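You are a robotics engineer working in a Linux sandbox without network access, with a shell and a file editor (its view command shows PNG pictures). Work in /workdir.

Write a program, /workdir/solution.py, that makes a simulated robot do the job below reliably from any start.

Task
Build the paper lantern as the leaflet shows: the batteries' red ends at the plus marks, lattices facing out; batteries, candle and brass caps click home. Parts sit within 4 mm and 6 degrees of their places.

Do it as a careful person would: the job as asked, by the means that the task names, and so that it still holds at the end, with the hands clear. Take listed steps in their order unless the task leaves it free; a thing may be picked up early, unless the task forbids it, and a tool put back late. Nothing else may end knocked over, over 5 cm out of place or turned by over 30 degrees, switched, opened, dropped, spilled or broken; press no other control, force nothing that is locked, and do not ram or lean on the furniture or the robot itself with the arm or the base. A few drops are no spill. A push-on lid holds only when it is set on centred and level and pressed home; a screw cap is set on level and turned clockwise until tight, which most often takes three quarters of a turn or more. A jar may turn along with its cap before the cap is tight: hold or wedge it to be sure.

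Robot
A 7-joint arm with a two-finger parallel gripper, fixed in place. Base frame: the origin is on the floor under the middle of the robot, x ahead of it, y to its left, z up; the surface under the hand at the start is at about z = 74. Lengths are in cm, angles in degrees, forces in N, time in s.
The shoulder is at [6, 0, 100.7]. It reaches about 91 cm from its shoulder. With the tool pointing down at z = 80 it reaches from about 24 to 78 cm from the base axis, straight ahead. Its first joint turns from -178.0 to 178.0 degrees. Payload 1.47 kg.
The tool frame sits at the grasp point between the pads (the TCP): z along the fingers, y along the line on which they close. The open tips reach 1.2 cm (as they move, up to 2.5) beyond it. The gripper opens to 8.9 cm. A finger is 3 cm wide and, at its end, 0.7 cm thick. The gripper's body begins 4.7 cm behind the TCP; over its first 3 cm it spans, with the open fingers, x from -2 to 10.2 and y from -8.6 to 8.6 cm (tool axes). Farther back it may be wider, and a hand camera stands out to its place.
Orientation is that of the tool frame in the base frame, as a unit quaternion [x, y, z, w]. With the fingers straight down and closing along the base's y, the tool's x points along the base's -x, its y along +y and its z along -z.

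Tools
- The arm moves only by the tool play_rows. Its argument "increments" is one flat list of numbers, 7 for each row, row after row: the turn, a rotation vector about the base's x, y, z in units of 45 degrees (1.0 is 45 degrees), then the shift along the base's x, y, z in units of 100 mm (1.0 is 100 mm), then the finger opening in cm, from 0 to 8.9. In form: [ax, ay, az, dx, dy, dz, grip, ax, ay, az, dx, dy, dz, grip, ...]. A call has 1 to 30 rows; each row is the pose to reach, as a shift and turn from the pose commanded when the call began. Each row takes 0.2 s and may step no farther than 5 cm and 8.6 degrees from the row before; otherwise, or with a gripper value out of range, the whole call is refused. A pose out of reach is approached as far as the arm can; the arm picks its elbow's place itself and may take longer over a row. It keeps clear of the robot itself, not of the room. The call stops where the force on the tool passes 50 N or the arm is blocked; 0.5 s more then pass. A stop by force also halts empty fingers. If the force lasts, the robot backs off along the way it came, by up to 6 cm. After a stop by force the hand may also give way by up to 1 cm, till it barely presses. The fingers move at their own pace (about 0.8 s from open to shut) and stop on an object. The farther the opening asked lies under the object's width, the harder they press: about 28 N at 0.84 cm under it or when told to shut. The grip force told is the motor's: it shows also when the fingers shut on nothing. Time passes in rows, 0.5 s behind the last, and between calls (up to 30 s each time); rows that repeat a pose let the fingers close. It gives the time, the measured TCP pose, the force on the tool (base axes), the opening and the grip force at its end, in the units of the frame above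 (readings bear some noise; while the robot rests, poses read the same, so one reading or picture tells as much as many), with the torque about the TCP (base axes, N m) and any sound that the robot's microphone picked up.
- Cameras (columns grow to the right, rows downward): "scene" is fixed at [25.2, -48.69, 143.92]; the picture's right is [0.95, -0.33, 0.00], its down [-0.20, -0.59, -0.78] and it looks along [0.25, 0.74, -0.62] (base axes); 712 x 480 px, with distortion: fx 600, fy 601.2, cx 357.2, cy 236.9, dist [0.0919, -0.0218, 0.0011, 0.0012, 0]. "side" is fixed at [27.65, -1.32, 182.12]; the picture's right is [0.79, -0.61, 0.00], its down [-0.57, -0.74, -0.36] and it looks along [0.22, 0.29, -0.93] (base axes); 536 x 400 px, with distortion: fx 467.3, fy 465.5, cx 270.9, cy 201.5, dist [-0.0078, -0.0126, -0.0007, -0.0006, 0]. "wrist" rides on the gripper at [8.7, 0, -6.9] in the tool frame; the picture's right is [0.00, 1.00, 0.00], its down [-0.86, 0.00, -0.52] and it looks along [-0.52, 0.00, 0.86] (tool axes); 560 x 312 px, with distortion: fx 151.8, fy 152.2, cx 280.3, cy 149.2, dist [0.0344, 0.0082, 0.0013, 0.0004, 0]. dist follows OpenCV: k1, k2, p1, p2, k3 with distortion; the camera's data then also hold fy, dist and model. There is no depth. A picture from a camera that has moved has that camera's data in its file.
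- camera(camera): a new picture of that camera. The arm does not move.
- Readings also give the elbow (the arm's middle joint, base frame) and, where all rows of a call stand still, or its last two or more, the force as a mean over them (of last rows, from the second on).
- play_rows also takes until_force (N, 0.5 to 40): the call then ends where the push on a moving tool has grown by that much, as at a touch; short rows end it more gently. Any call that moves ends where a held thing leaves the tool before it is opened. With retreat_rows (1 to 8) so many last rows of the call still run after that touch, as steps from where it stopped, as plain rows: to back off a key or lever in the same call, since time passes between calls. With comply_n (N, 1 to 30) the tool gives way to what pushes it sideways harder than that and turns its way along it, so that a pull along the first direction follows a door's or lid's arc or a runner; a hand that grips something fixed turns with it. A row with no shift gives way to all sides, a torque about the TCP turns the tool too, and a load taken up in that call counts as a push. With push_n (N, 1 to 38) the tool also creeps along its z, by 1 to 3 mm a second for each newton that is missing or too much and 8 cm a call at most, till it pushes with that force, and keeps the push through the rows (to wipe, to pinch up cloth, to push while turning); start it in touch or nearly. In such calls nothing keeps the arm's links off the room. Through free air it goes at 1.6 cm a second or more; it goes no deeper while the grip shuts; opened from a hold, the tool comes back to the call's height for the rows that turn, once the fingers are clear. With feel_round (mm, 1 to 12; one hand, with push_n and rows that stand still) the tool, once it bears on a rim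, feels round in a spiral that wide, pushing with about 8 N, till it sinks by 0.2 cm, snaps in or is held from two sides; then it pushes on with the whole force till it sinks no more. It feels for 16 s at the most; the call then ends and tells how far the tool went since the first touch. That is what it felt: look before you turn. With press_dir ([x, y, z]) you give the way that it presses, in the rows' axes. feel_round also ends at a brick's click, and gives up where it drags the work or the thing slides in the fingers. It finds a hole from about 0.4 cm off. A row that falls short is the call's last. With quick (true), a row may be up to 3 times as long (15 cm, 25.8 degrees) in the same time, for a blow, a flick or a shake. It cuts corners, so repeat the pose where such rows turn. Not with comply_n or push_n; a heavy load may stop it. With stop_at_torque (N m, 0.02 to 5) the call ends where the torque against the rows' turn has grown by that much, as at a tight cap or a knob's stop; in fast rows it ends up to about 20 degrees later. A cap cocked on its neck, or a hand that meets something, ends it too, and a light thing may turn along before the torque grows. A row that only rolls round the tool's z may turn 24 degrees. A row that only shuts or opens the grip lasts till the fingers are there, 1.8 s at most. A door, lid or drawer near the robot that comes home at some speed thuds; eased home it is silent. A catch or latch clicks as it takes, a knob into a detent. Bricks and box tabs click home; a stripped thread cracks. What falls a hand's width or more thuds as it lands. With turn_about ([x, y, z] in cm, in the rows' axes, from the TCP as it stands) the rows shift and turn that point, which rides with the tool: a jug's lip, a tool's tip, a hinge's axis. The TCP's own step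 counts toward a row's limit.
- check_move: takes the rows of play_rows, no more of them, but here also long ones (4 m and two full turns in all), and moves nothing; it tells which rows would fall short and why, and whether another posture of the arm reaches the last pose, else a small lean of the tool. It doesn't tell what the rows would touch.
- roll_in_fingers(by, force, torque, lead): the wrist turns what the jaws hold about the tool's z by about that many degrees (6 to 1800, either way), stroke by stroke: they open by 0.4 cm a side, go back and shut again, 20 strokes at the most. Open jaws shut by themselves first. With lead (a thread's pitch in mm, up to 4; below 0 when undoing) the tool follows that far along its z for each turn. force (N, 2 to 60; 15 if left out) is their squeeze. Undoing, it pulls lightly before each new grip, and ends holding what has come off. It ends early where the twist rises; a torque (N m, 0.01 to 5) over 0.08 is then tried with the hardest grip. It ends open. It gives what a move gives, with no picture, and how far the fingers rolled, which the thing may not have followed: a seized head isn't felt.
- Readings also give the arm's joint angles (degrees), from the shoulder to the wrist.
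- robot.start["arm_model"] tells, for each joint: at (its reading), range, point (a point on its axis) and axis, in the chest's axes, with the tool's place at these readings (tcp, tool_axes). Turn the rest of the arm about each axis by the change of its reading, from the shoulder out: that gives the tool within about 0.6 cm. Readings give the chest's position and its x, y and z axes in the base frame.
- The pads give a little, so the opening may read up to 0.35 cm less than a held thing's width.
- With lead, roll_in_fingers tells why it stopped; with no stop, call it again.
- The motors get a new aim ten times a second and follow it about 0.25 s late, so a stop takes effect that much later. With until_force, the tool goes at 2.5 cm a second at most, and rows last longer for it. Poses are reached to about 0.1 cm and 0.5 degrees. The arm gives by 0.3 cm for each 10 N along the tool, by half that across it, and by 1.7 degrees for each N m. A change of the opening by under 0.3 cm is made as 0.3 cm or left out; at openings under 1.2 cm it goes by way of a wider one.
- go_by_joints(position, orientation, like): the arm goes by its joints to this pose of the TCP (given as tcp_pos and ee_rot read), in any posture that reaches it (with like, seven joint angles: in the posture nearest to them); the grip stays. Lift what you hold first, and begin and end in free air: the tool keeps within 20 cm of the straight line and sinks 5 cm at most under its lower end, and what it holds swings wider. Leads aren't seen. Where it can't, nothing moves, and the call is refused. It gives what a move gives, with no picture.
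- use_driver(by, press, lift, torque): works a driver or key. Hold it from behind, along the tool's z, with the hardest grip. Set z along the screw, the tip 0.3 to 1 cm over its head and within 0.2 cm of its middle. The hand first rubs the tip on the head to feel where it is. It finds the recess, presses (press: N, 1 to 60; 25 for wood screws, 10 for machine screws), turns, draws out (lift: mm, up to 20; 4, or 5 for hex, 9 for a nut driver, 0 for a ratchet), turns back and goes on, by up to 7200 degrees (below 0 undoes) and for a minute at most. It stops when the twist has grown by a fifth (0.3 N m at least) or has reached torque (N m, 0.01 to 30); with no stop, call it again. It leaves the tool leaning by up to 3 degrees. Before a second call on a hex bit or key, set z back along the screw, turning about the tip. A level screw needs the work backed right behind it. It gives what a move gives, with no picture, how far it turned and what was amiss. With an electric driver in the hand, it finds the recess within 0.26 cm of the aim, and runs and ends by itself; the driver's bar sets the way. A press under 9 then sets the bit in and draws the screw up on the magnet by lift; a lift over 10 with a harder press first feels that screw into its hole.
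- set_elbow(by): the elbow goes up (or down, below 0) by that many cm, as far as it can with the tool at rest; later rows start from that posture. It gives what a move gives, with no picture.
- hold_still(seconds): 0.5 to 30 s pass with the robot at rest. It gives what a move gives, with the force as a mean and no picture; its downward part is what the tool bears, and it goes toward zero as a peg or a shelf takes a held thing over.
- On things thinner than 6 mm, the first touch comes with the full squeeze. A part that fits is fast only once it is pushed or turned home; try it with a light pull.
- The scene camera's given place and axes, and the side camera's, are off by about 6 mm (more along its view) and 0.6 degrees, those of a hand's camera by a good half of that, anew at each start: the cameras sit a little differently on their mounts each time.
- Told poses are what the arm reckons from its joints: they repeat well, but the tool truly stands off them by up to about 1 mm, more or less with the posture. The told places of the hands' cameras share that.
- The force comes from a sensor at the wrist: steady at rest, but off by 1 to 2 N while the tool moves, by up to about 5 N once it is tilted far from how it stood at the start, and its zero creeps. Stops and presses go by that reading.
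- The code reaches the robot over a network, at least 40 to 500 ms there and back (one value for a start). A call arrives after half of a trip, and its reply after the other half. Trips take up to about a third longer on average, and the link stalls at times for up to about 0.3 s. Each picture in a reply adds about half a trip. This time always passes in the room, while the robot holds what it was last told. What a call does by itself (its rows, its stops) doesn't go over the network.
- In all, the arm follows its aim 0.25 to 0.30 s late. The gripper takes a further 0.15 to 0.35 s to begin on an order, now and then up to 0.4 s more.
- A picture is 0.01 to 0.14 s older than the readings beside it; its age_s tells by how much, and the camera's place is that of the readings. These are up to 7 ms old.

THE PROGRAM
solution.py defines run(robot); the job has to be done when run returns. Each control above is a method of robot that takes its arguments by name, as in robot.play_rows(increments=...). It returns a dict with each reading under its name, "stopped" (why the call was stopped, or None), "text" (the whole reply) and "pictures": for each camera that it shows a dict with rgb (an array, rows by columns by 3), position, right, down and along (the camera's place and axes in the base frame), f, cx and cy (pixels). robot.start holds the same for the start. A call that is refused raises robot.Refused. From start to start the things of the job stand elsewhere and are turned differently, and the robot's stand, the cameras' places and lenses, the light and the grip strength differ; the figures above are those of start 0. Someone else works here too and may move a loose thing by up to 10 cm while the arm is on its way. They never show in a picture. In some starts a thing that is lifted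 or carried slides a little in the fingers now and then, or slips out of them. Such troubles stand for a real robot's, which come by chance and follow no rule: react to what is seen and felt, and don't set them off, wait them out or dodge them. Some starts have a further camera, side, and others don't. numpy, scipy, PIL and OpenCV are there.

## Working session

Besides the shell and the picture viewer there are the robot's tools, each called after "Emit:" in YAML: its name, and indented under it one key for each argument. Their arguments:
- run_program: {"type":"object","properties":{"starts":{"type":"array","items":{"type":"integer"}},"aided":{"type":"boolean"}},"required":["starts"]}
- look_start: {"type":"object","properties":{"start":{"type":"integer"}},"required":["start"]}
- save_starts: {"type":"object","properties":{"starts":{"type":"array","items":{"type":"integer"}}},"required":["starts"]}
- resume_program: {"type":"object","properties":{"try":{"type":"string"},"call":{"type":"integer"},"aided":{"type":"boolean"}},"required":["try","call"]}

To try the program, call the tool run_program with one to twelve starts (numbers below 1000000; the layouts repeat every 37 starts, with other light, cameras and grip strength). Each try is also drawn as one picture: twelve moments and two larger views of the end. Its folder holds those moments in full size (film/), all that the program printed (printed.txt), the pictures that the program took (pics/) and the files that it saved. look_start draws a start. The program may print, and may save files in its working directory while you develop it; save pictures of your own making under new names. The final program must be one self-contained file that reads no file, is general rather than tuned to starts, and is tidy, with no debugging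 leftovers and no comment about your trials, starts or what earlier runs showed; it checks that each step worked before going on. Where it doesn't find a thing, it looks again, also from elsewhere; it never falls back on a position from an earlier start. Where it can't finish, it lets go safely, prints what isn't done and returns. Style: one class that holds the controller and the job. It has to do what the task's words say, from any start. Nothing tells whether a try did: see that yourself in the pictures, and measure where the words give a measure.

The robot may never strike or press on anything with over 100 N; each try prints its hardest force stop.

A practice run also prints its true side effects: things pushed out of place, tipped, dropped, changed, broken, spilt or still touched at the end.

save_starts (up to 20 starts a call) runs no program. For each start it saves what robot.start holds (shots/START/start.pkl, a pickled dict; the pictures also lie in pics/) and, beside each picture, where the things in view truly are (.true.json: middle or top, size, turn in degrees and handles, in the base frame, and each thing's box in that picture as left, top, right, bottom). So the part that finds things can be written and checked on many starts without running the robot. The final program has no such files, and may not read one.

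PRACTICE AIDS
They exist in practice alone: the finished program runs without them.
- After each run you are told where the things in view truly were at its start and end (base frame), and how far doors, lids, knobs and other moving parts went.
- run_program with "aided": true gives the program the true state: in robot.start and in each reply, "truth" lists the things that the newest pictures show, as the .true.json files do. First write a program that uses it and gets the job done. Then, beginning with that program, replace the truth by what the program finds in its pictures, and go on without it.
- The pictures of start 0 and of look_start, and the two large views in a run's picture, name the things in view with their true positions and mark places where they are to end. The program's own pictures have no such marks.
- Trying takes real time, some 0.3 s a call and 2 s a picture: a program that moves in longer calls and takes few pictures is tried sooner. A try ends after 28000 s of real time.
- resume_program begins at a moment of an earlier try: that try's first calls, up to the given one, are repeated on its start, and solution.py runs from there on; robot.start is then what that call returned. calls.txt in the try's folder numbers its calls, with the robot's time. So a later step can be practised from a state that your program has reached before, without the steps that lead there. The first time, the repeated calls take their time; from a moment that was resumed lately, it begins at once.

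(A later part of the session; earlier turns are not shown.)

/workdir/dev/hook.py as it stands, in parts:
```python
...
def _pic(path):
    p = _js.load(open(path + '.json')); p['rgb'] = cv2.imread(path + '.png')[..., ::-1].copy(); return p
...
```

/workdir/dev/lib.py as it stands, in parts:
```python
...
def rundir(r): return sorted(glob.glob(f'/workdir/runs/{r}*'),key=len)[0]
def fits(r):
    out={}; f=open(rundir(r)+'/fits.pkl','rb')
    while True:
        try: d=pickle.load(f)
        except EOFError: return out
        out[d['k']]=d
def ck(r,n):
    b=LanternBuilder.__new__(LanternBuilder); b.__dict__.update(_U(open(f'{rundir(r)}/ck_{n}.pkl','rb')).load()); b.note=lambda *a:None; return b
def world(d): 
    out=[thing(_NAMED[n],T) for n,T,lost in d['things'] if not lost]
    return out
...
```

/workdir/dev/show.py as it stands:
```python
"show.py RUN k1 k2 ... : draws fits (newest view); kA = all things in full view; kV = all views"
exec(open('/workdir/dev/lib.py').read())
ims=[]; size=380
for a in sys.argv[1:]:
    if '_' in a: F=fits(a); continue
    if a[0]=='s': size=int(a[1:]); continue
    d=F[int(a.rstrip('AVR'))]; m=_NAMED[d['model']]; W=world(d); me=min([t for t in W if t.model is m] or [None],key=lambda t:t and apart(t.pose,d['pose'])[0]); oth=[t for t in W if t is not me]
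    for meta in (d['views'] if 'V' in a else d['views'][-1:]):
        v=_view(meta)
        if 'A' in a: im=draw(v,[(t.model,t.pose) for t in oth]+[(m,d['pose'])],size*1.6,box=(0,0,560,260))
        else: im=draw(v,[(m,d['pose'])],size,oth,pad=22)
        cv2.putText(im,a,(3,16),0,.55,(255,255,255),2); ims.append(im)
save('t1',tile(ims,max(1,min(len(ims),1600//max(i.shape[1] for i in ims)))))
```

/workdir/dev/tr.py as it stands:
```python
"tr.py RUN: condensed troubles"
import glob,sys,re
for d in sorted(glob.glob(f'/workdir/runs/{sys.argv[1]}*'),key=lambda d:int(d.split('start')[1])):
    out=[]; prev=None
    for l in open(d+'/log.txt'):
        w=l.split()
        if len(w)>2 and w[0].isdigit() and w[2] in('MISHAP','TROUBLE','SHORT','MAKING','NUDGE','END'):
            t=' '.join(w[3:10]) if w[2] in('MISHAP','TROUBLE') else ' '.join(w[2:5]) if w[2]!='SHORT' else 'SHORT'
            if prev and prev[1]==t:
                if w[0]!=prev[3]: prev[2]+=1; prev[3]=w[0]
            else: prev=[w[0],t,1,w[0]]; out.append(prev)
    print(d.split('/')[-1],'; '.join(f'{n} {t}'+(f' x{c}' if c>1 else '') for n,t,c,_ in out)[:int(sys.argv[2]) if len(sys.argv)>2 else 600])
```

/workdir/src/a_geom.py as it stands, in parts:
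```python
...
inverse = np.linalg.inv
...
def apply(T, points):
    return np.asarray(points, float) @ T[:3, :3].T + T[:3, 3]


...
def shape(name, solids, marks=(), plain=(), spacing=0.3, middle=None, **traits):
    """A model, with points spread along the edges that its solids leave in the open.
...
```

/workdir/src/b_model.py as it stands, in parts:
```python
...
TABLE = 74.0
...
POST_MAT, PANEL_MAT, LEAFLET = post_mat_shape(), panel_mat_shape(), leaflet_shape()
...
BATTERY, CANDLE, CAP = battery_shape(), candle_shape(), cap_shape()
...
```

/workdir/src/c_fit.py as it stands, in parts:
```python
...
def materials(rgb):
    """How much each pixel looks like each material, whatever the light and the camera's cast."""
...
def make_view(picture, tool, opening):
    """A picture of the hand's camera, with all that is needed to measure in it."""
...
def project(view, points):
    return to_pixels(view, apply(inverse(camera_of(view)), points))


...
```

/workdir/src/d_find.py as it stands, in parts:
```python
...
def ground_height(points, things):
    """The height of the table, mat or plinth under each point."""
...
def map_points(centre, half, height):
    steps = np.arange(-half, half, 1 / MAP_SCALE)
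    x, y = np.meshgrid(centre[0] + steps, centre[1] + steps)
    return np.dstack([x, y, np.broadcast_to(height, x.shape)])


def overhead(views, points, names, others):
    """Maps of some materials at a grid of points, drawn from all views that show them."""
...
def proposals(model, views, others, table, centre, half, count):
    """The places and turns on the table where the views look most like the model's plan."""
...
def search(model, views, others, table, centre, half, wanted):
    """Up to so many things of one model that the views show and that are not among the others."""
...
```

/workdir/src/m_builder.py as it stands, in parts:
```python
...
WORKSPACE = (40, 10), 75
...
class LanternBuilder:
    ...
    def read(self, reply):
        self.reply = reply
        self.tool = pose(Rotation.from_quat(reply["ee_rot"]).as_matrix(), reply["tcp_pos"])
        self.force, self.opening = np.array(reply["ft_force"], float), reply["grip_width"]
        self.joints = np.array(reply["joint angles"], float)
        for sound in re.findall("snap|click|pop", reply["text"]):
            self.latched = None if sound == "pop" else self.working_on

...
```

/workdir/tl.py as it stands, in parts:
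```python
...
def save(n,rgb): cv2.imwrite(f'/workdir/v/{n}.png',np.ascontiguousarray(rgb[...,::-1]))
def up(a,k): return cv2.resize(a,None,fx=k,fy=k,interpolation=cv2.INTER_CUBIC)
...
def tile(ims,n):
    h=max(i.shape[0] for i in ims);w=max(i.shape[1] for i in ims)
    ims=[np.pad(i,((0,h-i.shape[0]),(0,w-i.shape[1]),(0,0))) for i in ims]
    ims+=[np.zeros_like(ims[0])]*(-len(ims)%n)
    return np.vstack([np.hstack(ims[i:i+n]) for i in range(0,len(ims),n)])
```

View /workdir/runs/021_start4/film.png

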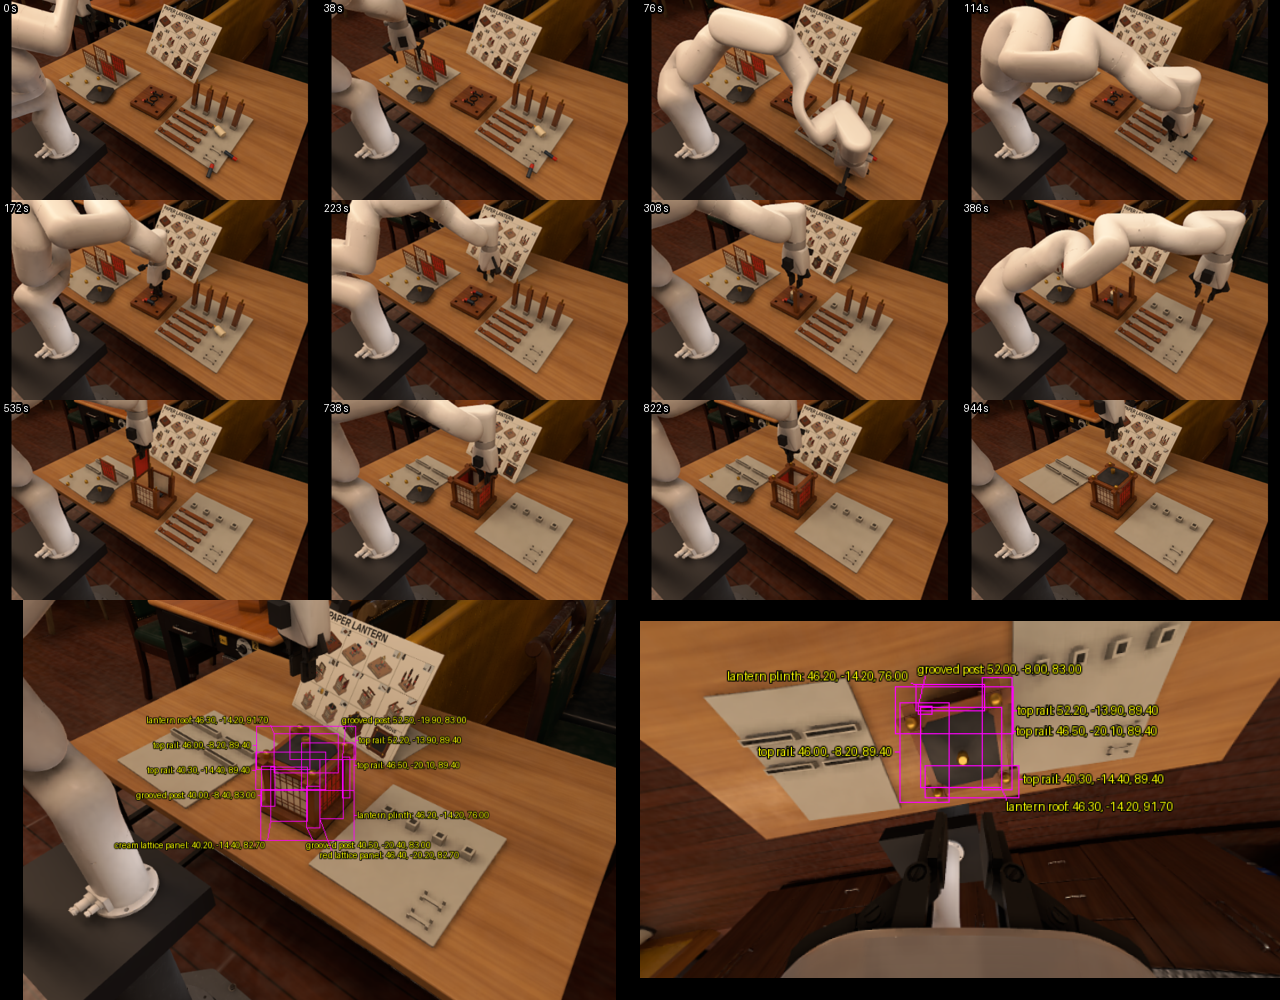

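```bash
cd /workdir; cp -r src src_021; python dev/tr.py 021 500; for s in 2 4 6 7 20; do echo -n "start $s: "; awk '/--- upper rails/{f=1} /--- brass/{f=0} f && /lowered/{printf "%s ", $4} f && /check/{printf "| "}' runs/021_start$s/log.txt; echo; done; sed 's/ at\[/ [/' runs/021_start30/log.txt | awk '/--- batteries/{f=1} f' | cut -c1-175 | head -70
```

```text
021_start2 630 no cap was found x23; 2348 END cpu 251
021_start4 524 END cpu 59
021_start6 376 there is no way to take a; 543 END cpu 58
021_start7 422 the fingers met something at a cap; 461 SHORT; 557 END cpu 59
021_start20 530 END cpu 68
021_start30 36 a battery slipped out of the fingers; 108 a battery could not be made out; 144 the fingers did not get hold of x3; 172 there is no way to take a x9; 224 END cpu 106
start 2: 0.63 0.33 H0.32 -0.05 | 0.97 0.84 0.41 H0.37 -0.05 | 
start 4: 0.84 0.12 | 1.12 0.58 -0.02 | 
start 6: 0.65 0.34 H0.32 0.3 H0.30 0.18 H-0.01 | 1.1 0.68 0.03 | 
start 7: 0.62 0.55 0.38 H0.28 -0.11 | 0.58 0.59 -0.03 | 
start 20: 1.04 0.89 0.85 0.3 H0.25 -0.07 | 1.17 0.6 -0.02 | 
26 54s --- batteries cpu 16
30 74s locate #21 battery s0.80 c0.98 n270 [59.12  0.94 75.09] err[-0.08 -0.16 -0.01] yaw0 t14 new 0.72 alone 0.72 0.1 up 0.17 [-0.02  0.09  0.  ]
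30 74s plan battery ('batteries', 0) cost 2.5 open 2.1 gap 0.12 tilt 18/1 [  -2.16   -0.62   -0.   -118.64  -16.79 -118.64]
32 78s locate #22 battery s0.78 c0.99 n412 [59.12  0.93 75.09] err[-0.08 -0.17 -0.01] yaw0 t14 new 0.73 alone 0.74 0.4 up 0.17 [-0. -0.  0.]
36 87s TROUBLE a battery slipped out of the fingers
36 87s --- batteries cpu 17
40 93s locate #23 battery s0.78 c1.00 n280 [64.98 13.63 75.49] err[-0.02 -0.17 -0.01] yaw0 t0 new 0.90 alone 0.92 0.3 up -0.00 [ 0.03 -0.02  0.01]
40 93s plan battery None cost 2.7 open 6.8 gap 0.23 tilt 0/0 [-1.78 -0.7   0.   67.71 71.68 71.68]
42 99s locate #24 battery s0.78 c1.00 n421 [64.95 13.68 75.5 ] err[-0.05 -0.12 -0.  ] yaw-0 t0 new 0.87 alone 0.86 0.1 up -0.00 [-0.03  0.05  0.  ]
47 108s hold #25 battery s0.81 c1.00 n173 [64.87 13.68 79.2 ] err[-0.03 -0.12  0.  ] yaw-0 t0 [-0.07 -0.    0.03] | alt 0.81 n174 [-0.06 -0.01  0.14] 4.99
49 113s hold #26 battery s0.84 c1.00 n173 [39.95 29.93 77.66] err[-0.05 -0.17 -0.04] yaw-0 t0 [-0.01  0.01  0.02] | alt 0.85 n172 [-0.09  0.1  -0.1 ] 4.99
54 123s --- batteries cpu 20
58 128s locate #27 battery s0.85 c1.00 n274 [40.02 29.96 74.69] err[ 0.02 -0.14 -0.01] yaw0 t0 new 0.88 alone 0.88 0.1 up 0.00 [ 0.02 -0.04  0.01]
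58 128s plan battery ('batteries', 0) cost 1.8 open 3.2 gap 0.12 tilt 0/3 [-2.24 -0.13 -0.   -2.56 89.97  2.56]
60 131s locate #28 battery s0.85 c1.00 n417 [40.03 29.96 74.69] err[ 0.03 -0.14 -0.01] yaw0 t0 new 0.87 alone 0.88 0.3 up 0.00 [ 0.   -0.01 -0.  ]
65 139s hold #29 battery s0.67 c0.74 n99 [40.02 29.9  78.43] err[ 0.02 -0.1   0.03] yaw0 t2 [-0.03 -0.    0.17] | alt 0.67 n99 [-0.03 -0.   -0.13] 1.36
68 146s hold #30 battery s0.71 c0.64 n99 [44.23 49.95 81.66] err[-0.07 -0.05 -0.04] yaw-0 t5 [-0.    0.   -0.21] | alt 0.74 n99 [-0.02  0.02 -1.03] 1.36
68 146s plinth #31 plinth s0.67 c1.00 n1351 [43.43 46.68 76.01] err[ 0.03 -0.12  0.01] yaw0 t0 1 [0.03 0.   0.03] 0.0 [0.01 0.01 0.08]
70 151s probe [0 0] 0.45 [ 0.03  0.15 -0.05] [-0.03  0.04  0.  ] [0.9 1.  0.4]
71 153s lowered 0.5 [0.2 0.7 0.6]
73 158s lowered 0.48 [0.2 1.4 0.3]
76 162s plinth #32 plinth s0.70 c0.94 n1059 [43.41 46.65 75.99] err[ 0.01 -0.15 -0.01] yaw0 t0 1 [-0.02 -0.03  0.01] 0.0 [0.01 0.01 0.11]
76 162s check #33 battery s0.79 c1.00 n110 [44.17 49.99 78.14] err[-0.13 -0.11 -0.26] yaw0 t5 0.09 [-0.06  0.04  0.04] [0.79 0.78 0.66 0.75 0.47 0.46]
83 173s pressed True -0.09 [-0.2 -0.3  8.9] 0.0
84 175s --- batteries cpu 21
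88 183s found #34 battery s0.26 c0.70 n61 [43.62  8.46 75.04] err[ -0.68 -41.64  -2.86] yaw-24 t17
92 189s locate #35 battery s0.23 c0.50 n276 [42.85  8.98 74.68] err[ -1.45 -41.12  -3.22] yaw-26 t17 new 0.23 alone 0.27 0.3 up 0.00 [-0.78  0.52 -0.36]
96 195s found #36 battery s0.32 c0.44 n129 [36.09 16.43 74.68] err[ -8.21 -33.67  -3.22] yaw-31 t17
100 201s locate #37 battery s0.26 c0.24 n291 [35.83 16.94 75.46] err[ -8.47 -33.16  -2.44] yaw-31 t17 new 0.24 alone 0.31 7.2 up 0.01 [-0.26  0.5   0.77]
104 208s found #38 battery s0.27 c0.37 n178 [28.57 24.37 74.69] err[-15.73 -25.73  -3.21] yaw-31 t17
108 214s locate #39 battery s0.29 c0.25 n277 [28.93 23.68 74.68] err[-15.37 -26.42  -3.22] yaw-31 t17 new 0.33 alone 0.33 1.6 up 0.00 [ 0.36 -0.69 -0.01]
108 214s TROUBLE a battery could not be made out
108 214s --- batteries cpu 25
124 239s found #40 battery s0.36 c0.50 n169 [41.43 48.87 78.32] err[-2.87 -1.23  0.42] yaw12 t17
129 252s locate #41 battery s0.26 c0.50 n247 [41.51 48.61 78.26] err[-2.79 -1.49  0.36] yaw6 t17 new 0.24 alone 0.33 5.5 up 0.03 [ 0.08 -0.25 -0.06]
133 260s found #42 battery s0.40 c0.51 n170 [41.55 43.61 77.88] err[-2.75 -6.49 -0.02] yaw7 t17
137 267s locate #43 battery s0.33 c0.84 n249 [41.19 43.73 77.69] err[-3.11 -6.37 -0.21] yaw7 t17 new 0.28 alone 0.31 0.6 up -0.30 [-0.36  0.12 -0.19]
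137 267s plan battery None cost 3.0 open 3.2 gap 0.60 tilt 10/0 [-2.18 -0.01 -2.2  -0.17 82.5   0.2 ]
139 272s locate #44 battery s0.34 c0.89 n363 [41.19 43.75 77.71] err[-3.11 -6.35 -0.19] yaw7 t17 new 0.33 alone 0.38 0.2 up -0.34 [-0.    0.02  0.02]
144 282s TROUBLE the fingers did not get hold of a battery
144 282s --- batteries cpu 34
148 287s locate #45 battery s0.36 c0.67 n291 [41.8  43.81 78.16] err[-2.5  -6.29  0.26] yaw9 t17 new 0.35 alone 0.33 2.6 up -0.12 [0.61 0.06 0.45]
148 287s plan battery None cost 1.6 open 3.2 gap 0.43 tilt 7/0 [-2.25  0.01 -1.1   0.17 90.   -0.17]
150 293s locate #46 battery s0.35 c0.74 n423 [41.77 43.79 78.11] err[-2.53 -6.31  0.21] yaw7 t17 new 0.31 alone 0.38 2.6 up -0.12 [-0.03 -0.02 -0.04]
155 303s TROUBLE the fingers did not get hold of a battery
155 303s --- batteries cpu 37
159 308s locate #47 battery s0.39 c0.75 n264 [41.48 43.84 78.02] err[-2.82 -6.26  0.12] yaw8 t17 new 0.47 alone 0.47 0.2 up -0.30 [-0.29  0.05 -0.1 ]
159 308s plan battery None cost 2.4 open 3.2 gap 0.28 tilt 17/0 [-2.1   0.   -1.9   0.08 90.   -0.08]
161 314s locate #48 battery s0.35 c0.68 n419 [41.83 43.77 78.24] err[-2.47 -6.33  0.34] yaw7 t17 new 0.34 alone 0.37 0.8 up -0.13 [ 0.35 -0.07  0.22]
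161 314s plan battery None cost 1.6 open 3.2 gap 0.28 tilt 7/0 [-2.1  -0.   -1.1  -0.01 90.    0.01]
163 318s locate #49 battery s0.31 c0.91 n514 [41.6  43.73 77.83] err[-2.7  -6.37 -0.07] yaw6 t17 new 0.29 alone 0.31 1.8 up -0.13 [-0.23 -0.04 -0.41]
168 329s TROUBLE the fingers did not get hold of a battery
168 329s --- batteries cpu 43
172 334s locate #50 battery s0.38 c0.62 n230 [41.68 44.3  77.34] err[-2.72 -6.2  -0.56] yaw-1 t17 new 0.34 alone 0.44 1.3 up 0.25 [ 0.08  0.57 -0.49]
172 334s TROUBLE there is no way to take a battery
172 334s --- batteries cpu 53
176 349s locate #51 battery s0.93 c0.40 n5 [41.09 43.87 75.57] err[-3.31 -6.63 -2.33] yaw1 t17 new 0.00 alone 0.67 5.2 up 0.23 [-0.59 -0.43 -1.76]
180 358s found #52 battery s0.31 c0.41 n222 [41.51 49.88 78.65] err[-2.89 -0.62  0.75] yaw-4 t17
184 364s locate #53 battery s0.38 c0.39 n278 [42.59 49.66 78.48] err[-1.81 -0.84  0.58] yaw-2 t17 new 0.27 alone 0.37 8.3 up 0.19 [ 1.08 -0.22 -0.17]
188 373s found #54 battery s0.46 c0.58 n46 [41.55 44.15 76.63] err[-2.85 -6.35 -1.27] yaw-2 t17
192 379s locate #55 battery s0.37 c0.91 n184 [41.47 44.18 76.87] err[-2.93 -6.32 -1.03] yaw1 t17 new 0.36 alone 0.37 0.3 up 0.03 [-0.08  0.03  0.24]
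192 379s TROUBLE there is no way to take a battery
192 379s --- batteries cpu 66
196 390s locate #56 battery s0.39 c0.77 n224 [41.28 43.88 77.05] err[-3.12 -6.62 -0.85] yaw-0 t17 new 0.40 alone 0.49 0.7 up -0.02 [-0.19 -0.3   0.18]
196 390s TROUBLE there is no way to take a battery
196 390s --- batteries cpu 71
200 398s locate #57 battery s0.71 c0.40 n32 [41.35 43.97 76.24] err[-3.05 -6.53 -1.66] yaw-2 t17 new 0.58 alone 0.41 5.6 up -0.01 [ 0.08  0.1  -0.82]
200 398s TROUBLE there is no way to take a battery
200 398s --- batteries cpu 76
205 414s locate #58 battery s0.81 c0.40 n23 [41.35 43.98 76.24] err[-3.05 -6.52 -1.66] yaw-1 t17 new 0.88 alone 0.89 0.0 up -0.01 [-0.    0.01  0.  ]
```

```bash
cd /workdir && sed -n 33,37p runs/021_start30/calls.log | cut -c1-330; grep -E "^(32|38|40|42) " runs/021_start30/truth.log | python -c "
import sys,json
for l in sys.stdin:
    n,j=l.split(' ',1); print(n,[t[1:] for t in json.loads(j) if 'battery' in t[0]])"; echo; sed -n 36,40p runs/020_start4/calls.log | cut -c1-330; grep -m3 -E "plan battery|locate" runs/020_start4/log.txt | cut -c1-200;  grep -m3 -E "plan battery|locate" runs/021_start4/log.txt | cut -c1-200; python dev/show.py s300 021_start30 21V 22 22A; ls runs/021_start30/film
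```

```text
33 79.8 play_rows 1r g2.1  [58.44, -0.53, 80.15] F [-0.3, -0.5, 0.6] T [0.05, -0.04, 0.0] w 2.11 0.1 [17, 24, -24, 119, 42, 40, -46] 
34 83.1 play_rows 12r g2.1 {'until_force': 5} [58.82, 0.35, 77.26] F [-0.5, -0.3, 0.2] T [0.04, -0.06, -0.01] w 2.11 0.0 [16, 28, -21, 118, 46, 37, -48] 
35 84.9 play_rows 2r g0.5  [58.81, 0.35, 77.26] F [-0.5, -0.2, 0.5] T [0.02, -0.06, -0.01] w 1.41 23.4 [16, 28, -21, 118, 46, 37, -48] mean force: [-0.45, -0.27, 0.49]
36 87.1 play_rows 5r g0.5  [58.81, 0.32, 80.98] F [-0.5, -0.3, 0.4] T [0.02, -0.07, -0.01] w 0.45 0.0 [18, 23, -23, 119, 41, 41, -44] stopped in row 5: the held thing left the tool; the commanded pose is now the measured one
37 89.5 play_rows 7r g0.5  [62.65, 13.13, 84.06] F [0.2, -0.1, -0.1] T [0.02, 0.01, 0.0] w 0.45 0.0 [34, 32, -25, 99, 16, 53, -10] heard: thud, thud
32 [[[59.2, 1.1, 75.1], 7.0, 14], [[65.0, 13.8, 75.5], -148.0, 0]]
38 [[[47.8, -14.8, 0.7], -142.0, 174], [[65.0, 13.8, 75.5], -148.0, 0]]
40 [[[47.8, -14.8, 0.7], -142.0, 174], [[65.0, 13.8, 75.5], -148.0, 0]]
42 [[[47.8, -14.8, 0.7], -142.0, 174], [[65.0, 13.8, 75.5], -148.0, 0]]

36 74.1 play_rows 2r g0.5  [29.25, -52.15, 77.51] F [0.0, 0.1, -0.1] T [-0.02, 0.0, -0.01] w 1.4 21.9 [-30, 45, -48, 103, 59, 58, 62] mean force: [0.1, 0.06, -0.01]
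37 75.7 play_rows 5r g0.5  [29.25, -52.1, 81.26] F [0.1, 0.1, -0.3] T [-0.01, 0.01, -0.01] w 1.4 22.7 [-28, 41, -51, 103, 55, 60, 65] 
38 None camera  {'camera': 'wrist'} None F None T None w None None [] 
39 77.2 play_rows 3r g0.5  [29.23, -52.12, 85.27] F [0.2, 0.2, -0.2] T [-0.02, 0.02, -0.01] w 0.49 0.0 [-26, 38, -54, 102, 51, 64, 68] stopped in row 3: the held thing left the tool; the commanded pose is now the measured one
40 78.8 play_rows 5r g0.5  [29.21, -52.07, 93.24] F [0.1, 0.0, -0.1] T [0.01, 0.01, -0.01] w 0.49 0.1 [-24, 31, -58, 98, 44, 71, 74] 
30 62s locate #21 battery s0.75 c1.00 n298 at[ 29.86 -52.04  75.41] err[-0.14  0.06  0.11] yaw0 t15 new 0.70 alone 0.75 0.3 up 0.25 [-0.05  0.09  0.18]
30 62s plan battery ('batteries', 0) cost 2.2 open 3.2 gap 0.12 tilt 15/2 [-2.25 -0.06  0.   -1.29 89.99  1.29]
33 68s locate #22 battery s0.73 c1.00 n442 at[ 29.84 -52.07  75.38] err[-0.16  0.03  0.08] yaw1 t15 new 0.75 alone 0.82 0.2 up 0.26 [-0.02 -0.02 -0.04]
30 64s locate #21 battery s0.77 c1.00 n297 at[ 29.88 -52.07  75.43] err[-0.12  0.03  0.13] yaw0 t15 new 0.71 alone 0.73 0.2 up 0.26 [-0.03  0.06  0.17]
30 64s plan battery ('batteries', 1) cost 2.1 open 3.2 gap 0.12 tilt 15/1 [-2.25  0.02 -0.    0.43 90.   -0.43]
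33 71s locate #22 battery s0.72 c1.00 n442 at[ 29.86 -52.09  75.41] err[-0.14  0.01  0.11] yaw1 t15 new 0.69 alone 0.83 0.8 up 0.28 [-0.02 -0.02 -0.02]
00_0s.png
01_33s.png
02_54s.png
03_90s.png
04_113s.png
05_144s.png
06_172s.png
07_217s.png
08_261s.png
09_330s.png
10_389s.png
11_476s.png
```

View /workdir/v/t1.png

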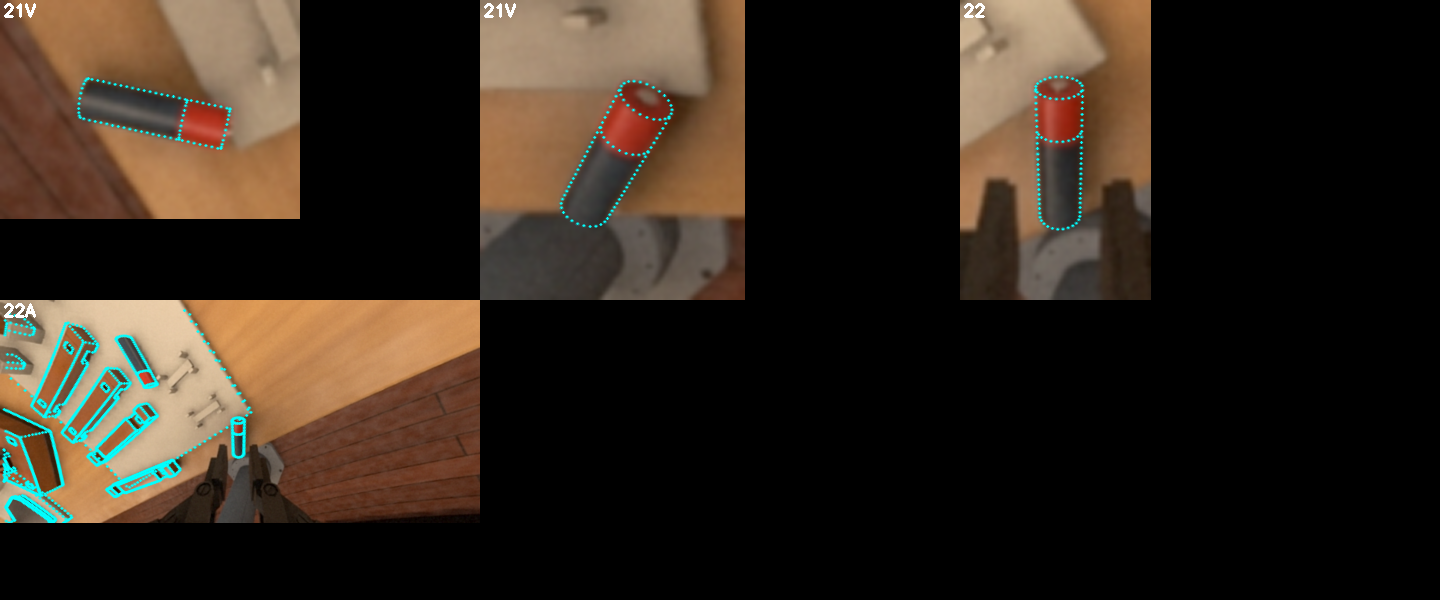

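```bash
cd /workdir && grep -E " cap " runs/021_start2/log.txt | grep -E "found|locate|check" | sed 's/ at\[/ [/' | cut -c1-150 | head -30; ls runs/021_start2/film; python - <<'E'
import cv2
a=cv2.imread('/workdir/runs/021_start2/film.png'); cv2.imwrite('/workdir/v/t1.png',a[600:])
E
```

```text
26 43s found #17 cap s0.57 c1.00 n138 [24.49 28.95 74.82]
422 816s locate #135 cap s0.68 c1.00 n149 [24.55 29.04 74.81] new 0.69 alone 0.70 0.4 up -0.00 [ 0.06  0.09 -0.  ]
424 823s locate #136 cap s0.64 c1.00 n209 [24.53 29.05 74.81] new 0.52 alone 0.58 0.4 up -0.00 [-0.01  0.02  0.  ]
443 855s locate #139 cap s0.63 c1.00 n118 [29.67 38.5  74.9 ] new 0.57 alone 0.57 0.1 up 1.00 [-0.33  0.5   0.  ]
445 858s locate #140 cap s0.63 c1.00 n180 [29.67 38.49 74.9 ] new 0.62 alone 0.67 0.4 up 1.00 [-0.   -0.01  0.  ]
458 880s check #145 cap s0.64 c1.00 n46 [35.04 -7.85 91.34] 0.7 [ 0.29 -0.14  0.24] [0.55 0.25 0.19 0.64 0.47 0.35]
462 884s locate #146 cap s0.46 c1.00 n94 [34.94 -7.67 90.81] new 0.35 alone 0.67 1.4 up 0.95 [-0.1   0.18 -0.53]
462 884s check #148 cap s0.47 c1.00 n116 [34.73 -7.7  91.13] 0.06 [-0.06  0.01  0.03] [0.47 0.4  0.21 0.33 0.3  0.31]
521 962s found #149 cap s0.82 c0.71 n27 [38.75 16.88 75.62]
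525 972s locate #150 cap s0.76 c1.00 n120 [38.69 17.11 75.7 ] new 0.72 alone 0.77 0.7 up 1.00 [-0.07  0.23  0.08]
527 974s locate #151 cap s0.78 c1.00 n181 [38.69 17.1  75.71] new 0.79 alone 0.81 0.3 up 1.00 [ 0.   -0.01  0.  ]
540 994s check #156 cap s0.57 c1.00 n46 [ 45.29 -14.18  91.33] 0.72 [ 0.31 -0.15  0.23] [0.47 0.22 0.24 0.57 0.37 0.35]
544 998s locate #157 cap s0.50 c1.00 n115 [ 45.   -14.08  90.92] new 0.56 alone 0.57 0.2 up 1.00 [-0.28  0.11 -0.41]
544 998s check #159 cap s0.62 c1.00 n117 [ 45.   -14.03  91.11] 0.03 [ 0.02 -0.01  0.01] [0.62 0.27 0.36 0.34 0.48 0.3 ]
630 1114s TROUBLE no cap was found
708 1218s TROUBLE no cap was found
787 1322s TROUBLE no cap was found
864 1424s TROUBLE no cap was found
943 1529s TROUBLE no cap was found
1021 1632s TROUBLE no cap was found
1099 1736s TROUBLE no cap was found
1177 1844s TROUBLE no cap was found
1255 1950s TROUBLE no cap was found
1332 2055s TROUBLE no cap was found
1411 2165s TROUBLE no cap was found
1488 2270s TROUBLE no cap was found
1567 2380s TROUBLE no cap was found
1644 2486s TROUBLE no cap was found
1723 2598s TROUBLE no cap was found
1800 2702s TROUBLE no cap was found
00_0s.png
01_90s.png
02_192s.png
03_302s.png
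04_577s.png
05_882s.png
06_1204s.png
07_1648s.png
08_2252s.png
09_2629s.png
10_3070s.png
11_3462s.png
```

View /workdir/v/t1.png

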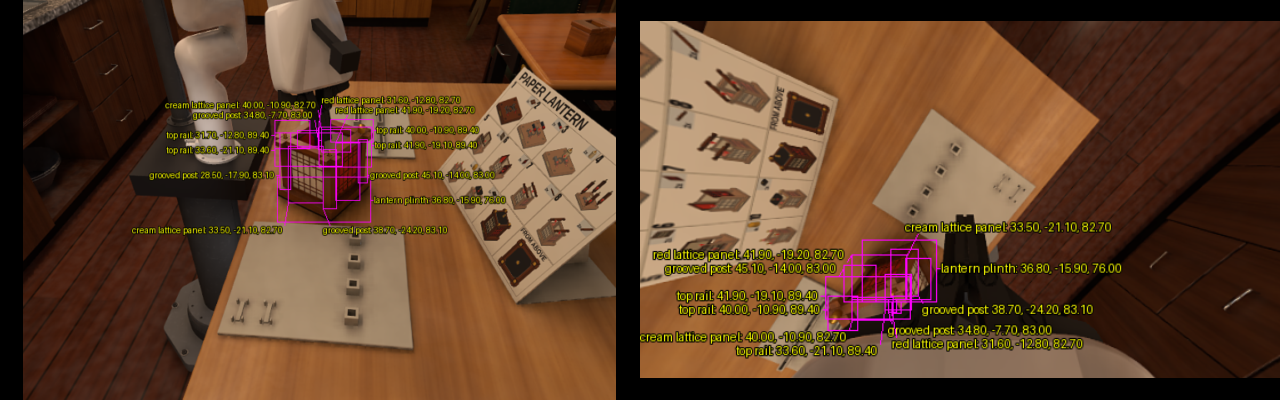

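```bash
cd /workdir && ls runs/021_start2/mine | grep png | head -14 | tr '\n' ' '; python - <<'E'
exec(open('/workdir/dev/lib.py').read())
F=fits('021_start2'); d=F[150]; W=world(d); mat=[t for t in W if t.model is PANEL_MAT][0]
import glob
ims=[]
c=apply(mat.pose,(0,-8,0))
fs=sorted(glob.glob('/workdir/runs/021_start2/mine/*.png'),key=lambda f:int(f.split('/')[-1].split('_')[0]))
rows=[]
for f in fs:
    n=int(f.split('/')[-1].split('_')[0])
    if n>630: break
    p=_pic(f[:-4]); v=make_view(p,np.eye(4),2); px=project(v,[c])[0]
    if 100<px[0]<460 and 40<px[1]<200: rows.append((n,np.linalg.norm(v.told[:3,3]-c),v))
print([(n,round(r)) for n,r,v in rows])
sel=[min([r for r in rows if r[0]<30],key=lambda r:r[1]), min([r for r in rows if r[0]>545],key=lambda r:r[1])]
for n,r,v in sel: ims.append(up(v.smooth[:260].clip(0,255).astype(np.uint8),1.5))
save('t1',tile(ims,2))
E
```

```text
003_wrist.png 005_wrist.png 007_wrist.png 009_wrist.png 011_wrist.png 013_wrist.png 015_wrist.png 017_wrist.png 020_wrist.png 022_wrist.png 024_wrist.png 026_wrist.png 029_wrist.png 031_wrist.png [(5, 52), (7, 56), (13, 49), (24, 26), (26, 32), (118, 31), (160, 44), (166, 45), (198, 39), (204, 40), (216, 43), (222, 45), (224, 31), (227, 32), (232, 31), (235, 48), (245, 42), (247, 31), (249, 24), (254, 24), (256, 54), (274, 50), (276, 37), (278, 27), (283, 27), (297, 30), (299, 24), (304, 23), (307, 54), (338, 50), (345, 51), (358, 43), (364, 44), (420, 26), (434, 31), (452, 39), (458, 41), (460, 40), (462, 43), (477, 50), (479, 53), (501, 50), (503, 53), (523, 18), (525, 19), (527, 18), (532, 19), (534, 46), (540, 48), (542, 47), (544, 38), (559, 50), (561, 52), (585, 50), (587, 53), (611, 50), (613, 53)]
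```

View /workdir/v/t1.png

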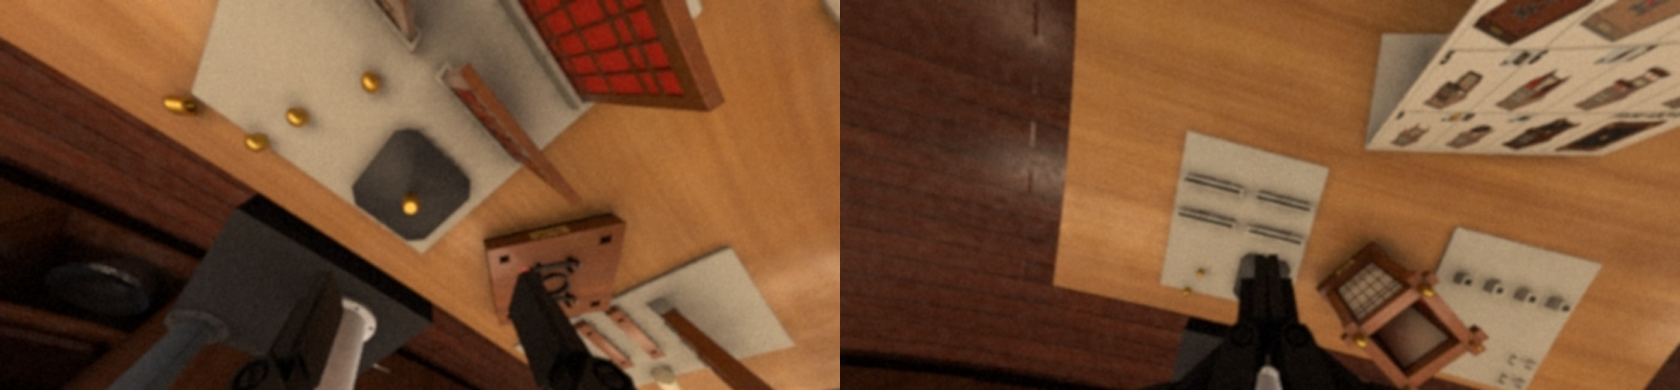

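```bash
cd /workdir && cat > dev/t28.py <<'E'
exec(open('/workdir/dev/lib.py').read())
run=sys.argv[1]
b=ck(run,sorted(int(f.split('_')[-1][:-4]) for f in glob.glob(rundir(run)+'/ck_*'))[0])
def allviews(run,b,lo,hi):
    out=[]
    calls={int(l.split()[0]):l for l in open(rundir(run)+'/calls.log')}
    for f in sorted(glob.glob(rundir(run)+'/mine/*.png'),key=lambda f:int(f.split('/')[-1].split('_')[0])):
        n=int(f.split('/')[-1].split('_')[0])
        if lo<=n<=hi:
            k=n
            while 'camera' in calls[k]: k-=1
            w=float(re.search(r' w ([\d.]+)',calls[k]).group(1))
            v=make_view(_pic(f[:-4]),np.eye(4),w); v.tool=v.told@inverse(b.camera); v.fix=b.fix; v.n=n; out.append(v)
    return out
if __name__=='__main__':
    V=[v for v in allviews(run,b,0,27) if not 10<v.n<19]
    oth=[t for t in b.things if t.model is not CAP]
    for P in proposals(CAP,V,oth,b.table,*WORKSPACE,8): print(P[:3,3])
    pts=map_points((30,20),16,TABLE); pts[...,2]=ground_height(pts.reshape(-1,3),oth).reshape(pts.shape[:2])+.85
    ims=[up(np.uint8(255*np.dstack([overhead(vs,pts,['brass'],oth)['brass']]*3).clip(0,1)),3) for vs in (V,V[-2:-1],V[-1:])]
    v=V[-2]; ims.append(up(np.dstack([v.materials['brass'][:200,60:380]]*3),1.44))
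    save('t1',tile(ims,4))
    log=np.log(cv2.GaussianBlur(v.smooth,(0,0),.5)+8)
    for u in ((247,55),(198,78),(171,95),(119,69),(150,40),(300,200),(273,137)):
        l=log[u[1],u[0]]; print(u,v.smooth[u[1],u[0]],round(l[0]-l[1],2),round(l[1]-l[2],2),v.materials['brass'][u[1],u[0]])
E
python dev/t28.py 021_start2
```

```text
[24.67 29.   74.  ]
[99.33  1.67 74.  ]
[99.33 -0.   74.  ]
[99.33 -1.67 74.  ]
[99.33 -3.33 74.  ]
[99.33 -5.   74.  ]
[99.33 -6.67 74.  ]
[99.67 -8.33 74.  ]
(247, 55) [199.31 137.81  47.36] 0.35 0.96 255
(198, 78) [152.61 100.73  24.7 ] 0.38 1.15 255
(171, 95) [153.92 100.85  24.67] 0.39 1.16 255
(119, 69) [232.18 172.36  73.83] 0.29 0.8 255
(150, 40) [188.86 161.87 127.87] 0.15 0.22 0
(300, 200) [171.14 107.59  58.  ] 0.44 0.57 0
(273, 137) [254.53 199.54  83.51] 0.24 0.82 255
```

View /workdir/v/t1.png

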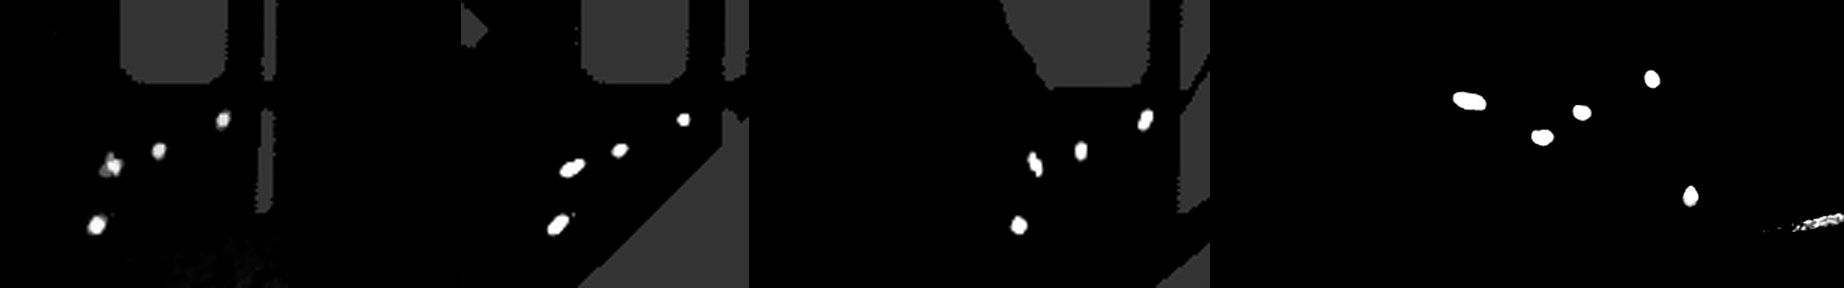

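```bash
cd /workdir && cat > dev/st.py <<'E'
"st.py RUNS: score statistics of found/locate/check"
import glob,sys,re,collections,numpy as np
S=collections.defaultdict(list)
for r in sys.argv[1:]:
  for d in glob.glob(f'/workdir/runs/{r}*'):
    for l in open(d+'/log.txt'):
        m=re.match(r'\d+ \d+s (found|locate|refit) #(\d+) (.*?) s([\d.]+) c([\d.]+) n(\d+) at\[[^]]*\](?: err\[([^]]*)\])?',l)
        if m:
            e=np.linalg.norm([float(x) for x in m[7].split()]) if m[7] else None
            s,c=float(m[4]),float(m[5])
            S[m[3],m[1],'?' if e is None else 'T' if e<1.0 else 'F'].append((s*(.25+.75*c),s,c,int(m[6]),d[-11:]+'#'+m[2]))
for k in sorted(S):
    if k[0] in('leaflet','mat of the posts','mat of the panels','plinth'): continue
    v=sorted(S[k]); w=np.array([x[0] for x in v])
    ex=v[-2:] if k[2]=='F' else v[:2]
    print(k,len(v),'worth',np.round(np.percentile(w,[0,5,50,95,100]),2),[f's{x[1]} c{x[2]} n{x[3]} {x[4]}' for x in ex])
E
python dev/st.py 018 020 021
```

```text
('battery', 'found', 'F') 14 worth [0.14 0.16 0.32 0.48 0.56] ['s0.59 c0.64 n28 /018_start1#41', 's0.75 c0.67 n28 /018_start1#37']
('battery', 'found', 'T') 39 worth [0.56 0.63 0.79 0.86 0.89] ['s0.59 c0.94 n214 /021_start2#16', 's0.63 c0.94 n209 /018_start2#16']
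('battery', 'locate', 'F') 38 worth [0.   0.08 0.28 0.51 0.53] ['s0.93 c0.4 n20 021_start30#62', 's0.96 c0.4 n11 021_start30#59']
('battery', 'locate', 'T') 113 worth [0.61 0.65 0.77 0.86 0.88] ['s0.61 c1.0 n261 /018_start2#21', 's0.61 c1.0 n400 /018_start2#22']
('candle', 'found', '?') 21 worth [0.29 0.4  0.51 0.68 0.69] ['s0.48 c0.48 n348 020_start20#14', 's0.48 c0.77 n336 /018_start6#14']
('candle', 'locate', '?') 81 worth [0.03 0.41 0.56 0.72 0.76] ['s0.13 c0.0 n403 /020_start4#43', 's0.43 c0.73 n624 021_start20#43']
('cap', 'found', '?') 68 worth [0.28 0.47 0.71 0.82 0.85] ['s0.28 c0.99 n48 /018_start2#20', 's0.35 c0.99 n21 /018_start2#19']
('cap', 'locate', '?') 159 worth [0.33 0.54 0.75 0.85 0.88] ['s0.46 c0.62 n194 /021_start6#158', 's0.42 c1.0 n123 /020_start7#174']
('cream panel', 'found', 'F') 6 worth [0.25 0.26 0.4  0.43 0.44] ['s0.42 c0.99 n206 /020_start4#159', 's0.46 c0.93 n898 /020_start4#154']
('cream panel', 'found', 'T') 2 worth [0.58 0.58 0.6  0.62 0.62] ['s0.58 c1.0 n966 /020_start4#156', 's0.62 c1.0 n917 /020_start4#150']
('cream panel', 'locate', 'F') 19 worth [0.04 0.08 0.26 0.36 0.4 ] ['s0.44 c0.73 n640 /020_start2#95', 's0.47 c0.79 n549 /020_start2#88']
('cream panel', 'locate', 'T') 10 worth [0.32 0.33 0.54 0.67 0.68] ['s0.32 c1.0 n950 /020_start4#101', 's0.39 c0.84 n1363 /020_start4#133']
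('cream panel', 'refit', 'T') 44 worth [0.05 0.34 0.7  0.87 0.9 ] ['s0.2 c0.0 n394 /020_start2#86', 's0.21 c0.01 n384 /020_start2#84']
('post', 'found', 'F') 4 worth [0.34 0.35 0.49 0.53 0.53] ['s0.69 c0.69 n331 /018_start5#77', 's0.69 c0.7 n303 /018_start5#75']
('post', 'found', 'T') 1 worth [0.63 0.63 0.63 0.63 0.63] ['s0.64 c0.97 n611 020_start30#61']
('post', 'locate', 'F') 3 worth [0.25 0.25 0.26 0.37 0.38] ['s0.35 c0.66 n699 /018_start5#76', 's0.49 c0.7 n416 /018_start5#78']
('post', 'locate', 'T') 31 worth [0.47 0.47 0.54 0.7  0.72] ['s0.56 c0.78 n950 020_start30#82', 's0.56 c0.79 n944 020_start30#62']
('post', 'refit', 'T') 104 worth [0.53 0.55 0.65 0.75 0.82] ['s0.56 c0.93 n373 /021_start2#50', 's0.58 c0.89 n601 /021_start2#51']
('rail', 'found', 'T') 72 worth [0.5  0.55 0.68 0.77 0.8 ] ['s0.5 c1.0 n701 021_start20#13', 's0.51 c1.0 n694 020_start20#13']
('rail', 'locate', 'T') 86 worth [0.6  0.63 0.74 0.82 0.84] ['s0.6 c1.0 n974 /018_start6#147', 's0.61 c0.98 n1403 /018_start6#148']
('red panel', 'refit', 'T') 36 worth [0.38 0.46 0.66 0.81 0.84] ['s0.38 c1.0 n368 /021_start2#99', 's0.65 c0.54 n369 /021_start6#100']
('roof', 'found', 'T') 18 worth [0.72 0.74 0.79 0.84 0.85] ['s0.74 c0.97 n686 /018_start7#9', 's0.74 c1.0 n747 /018_start2#9']
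('roof', 'locate', 'T') 8 worth [0.76 0.76 0.78 0.81 0.82] ['s0.76 c1.0 n967 021_start20#165', 's0.77 c1.0 n1463 021_start20#166']
```

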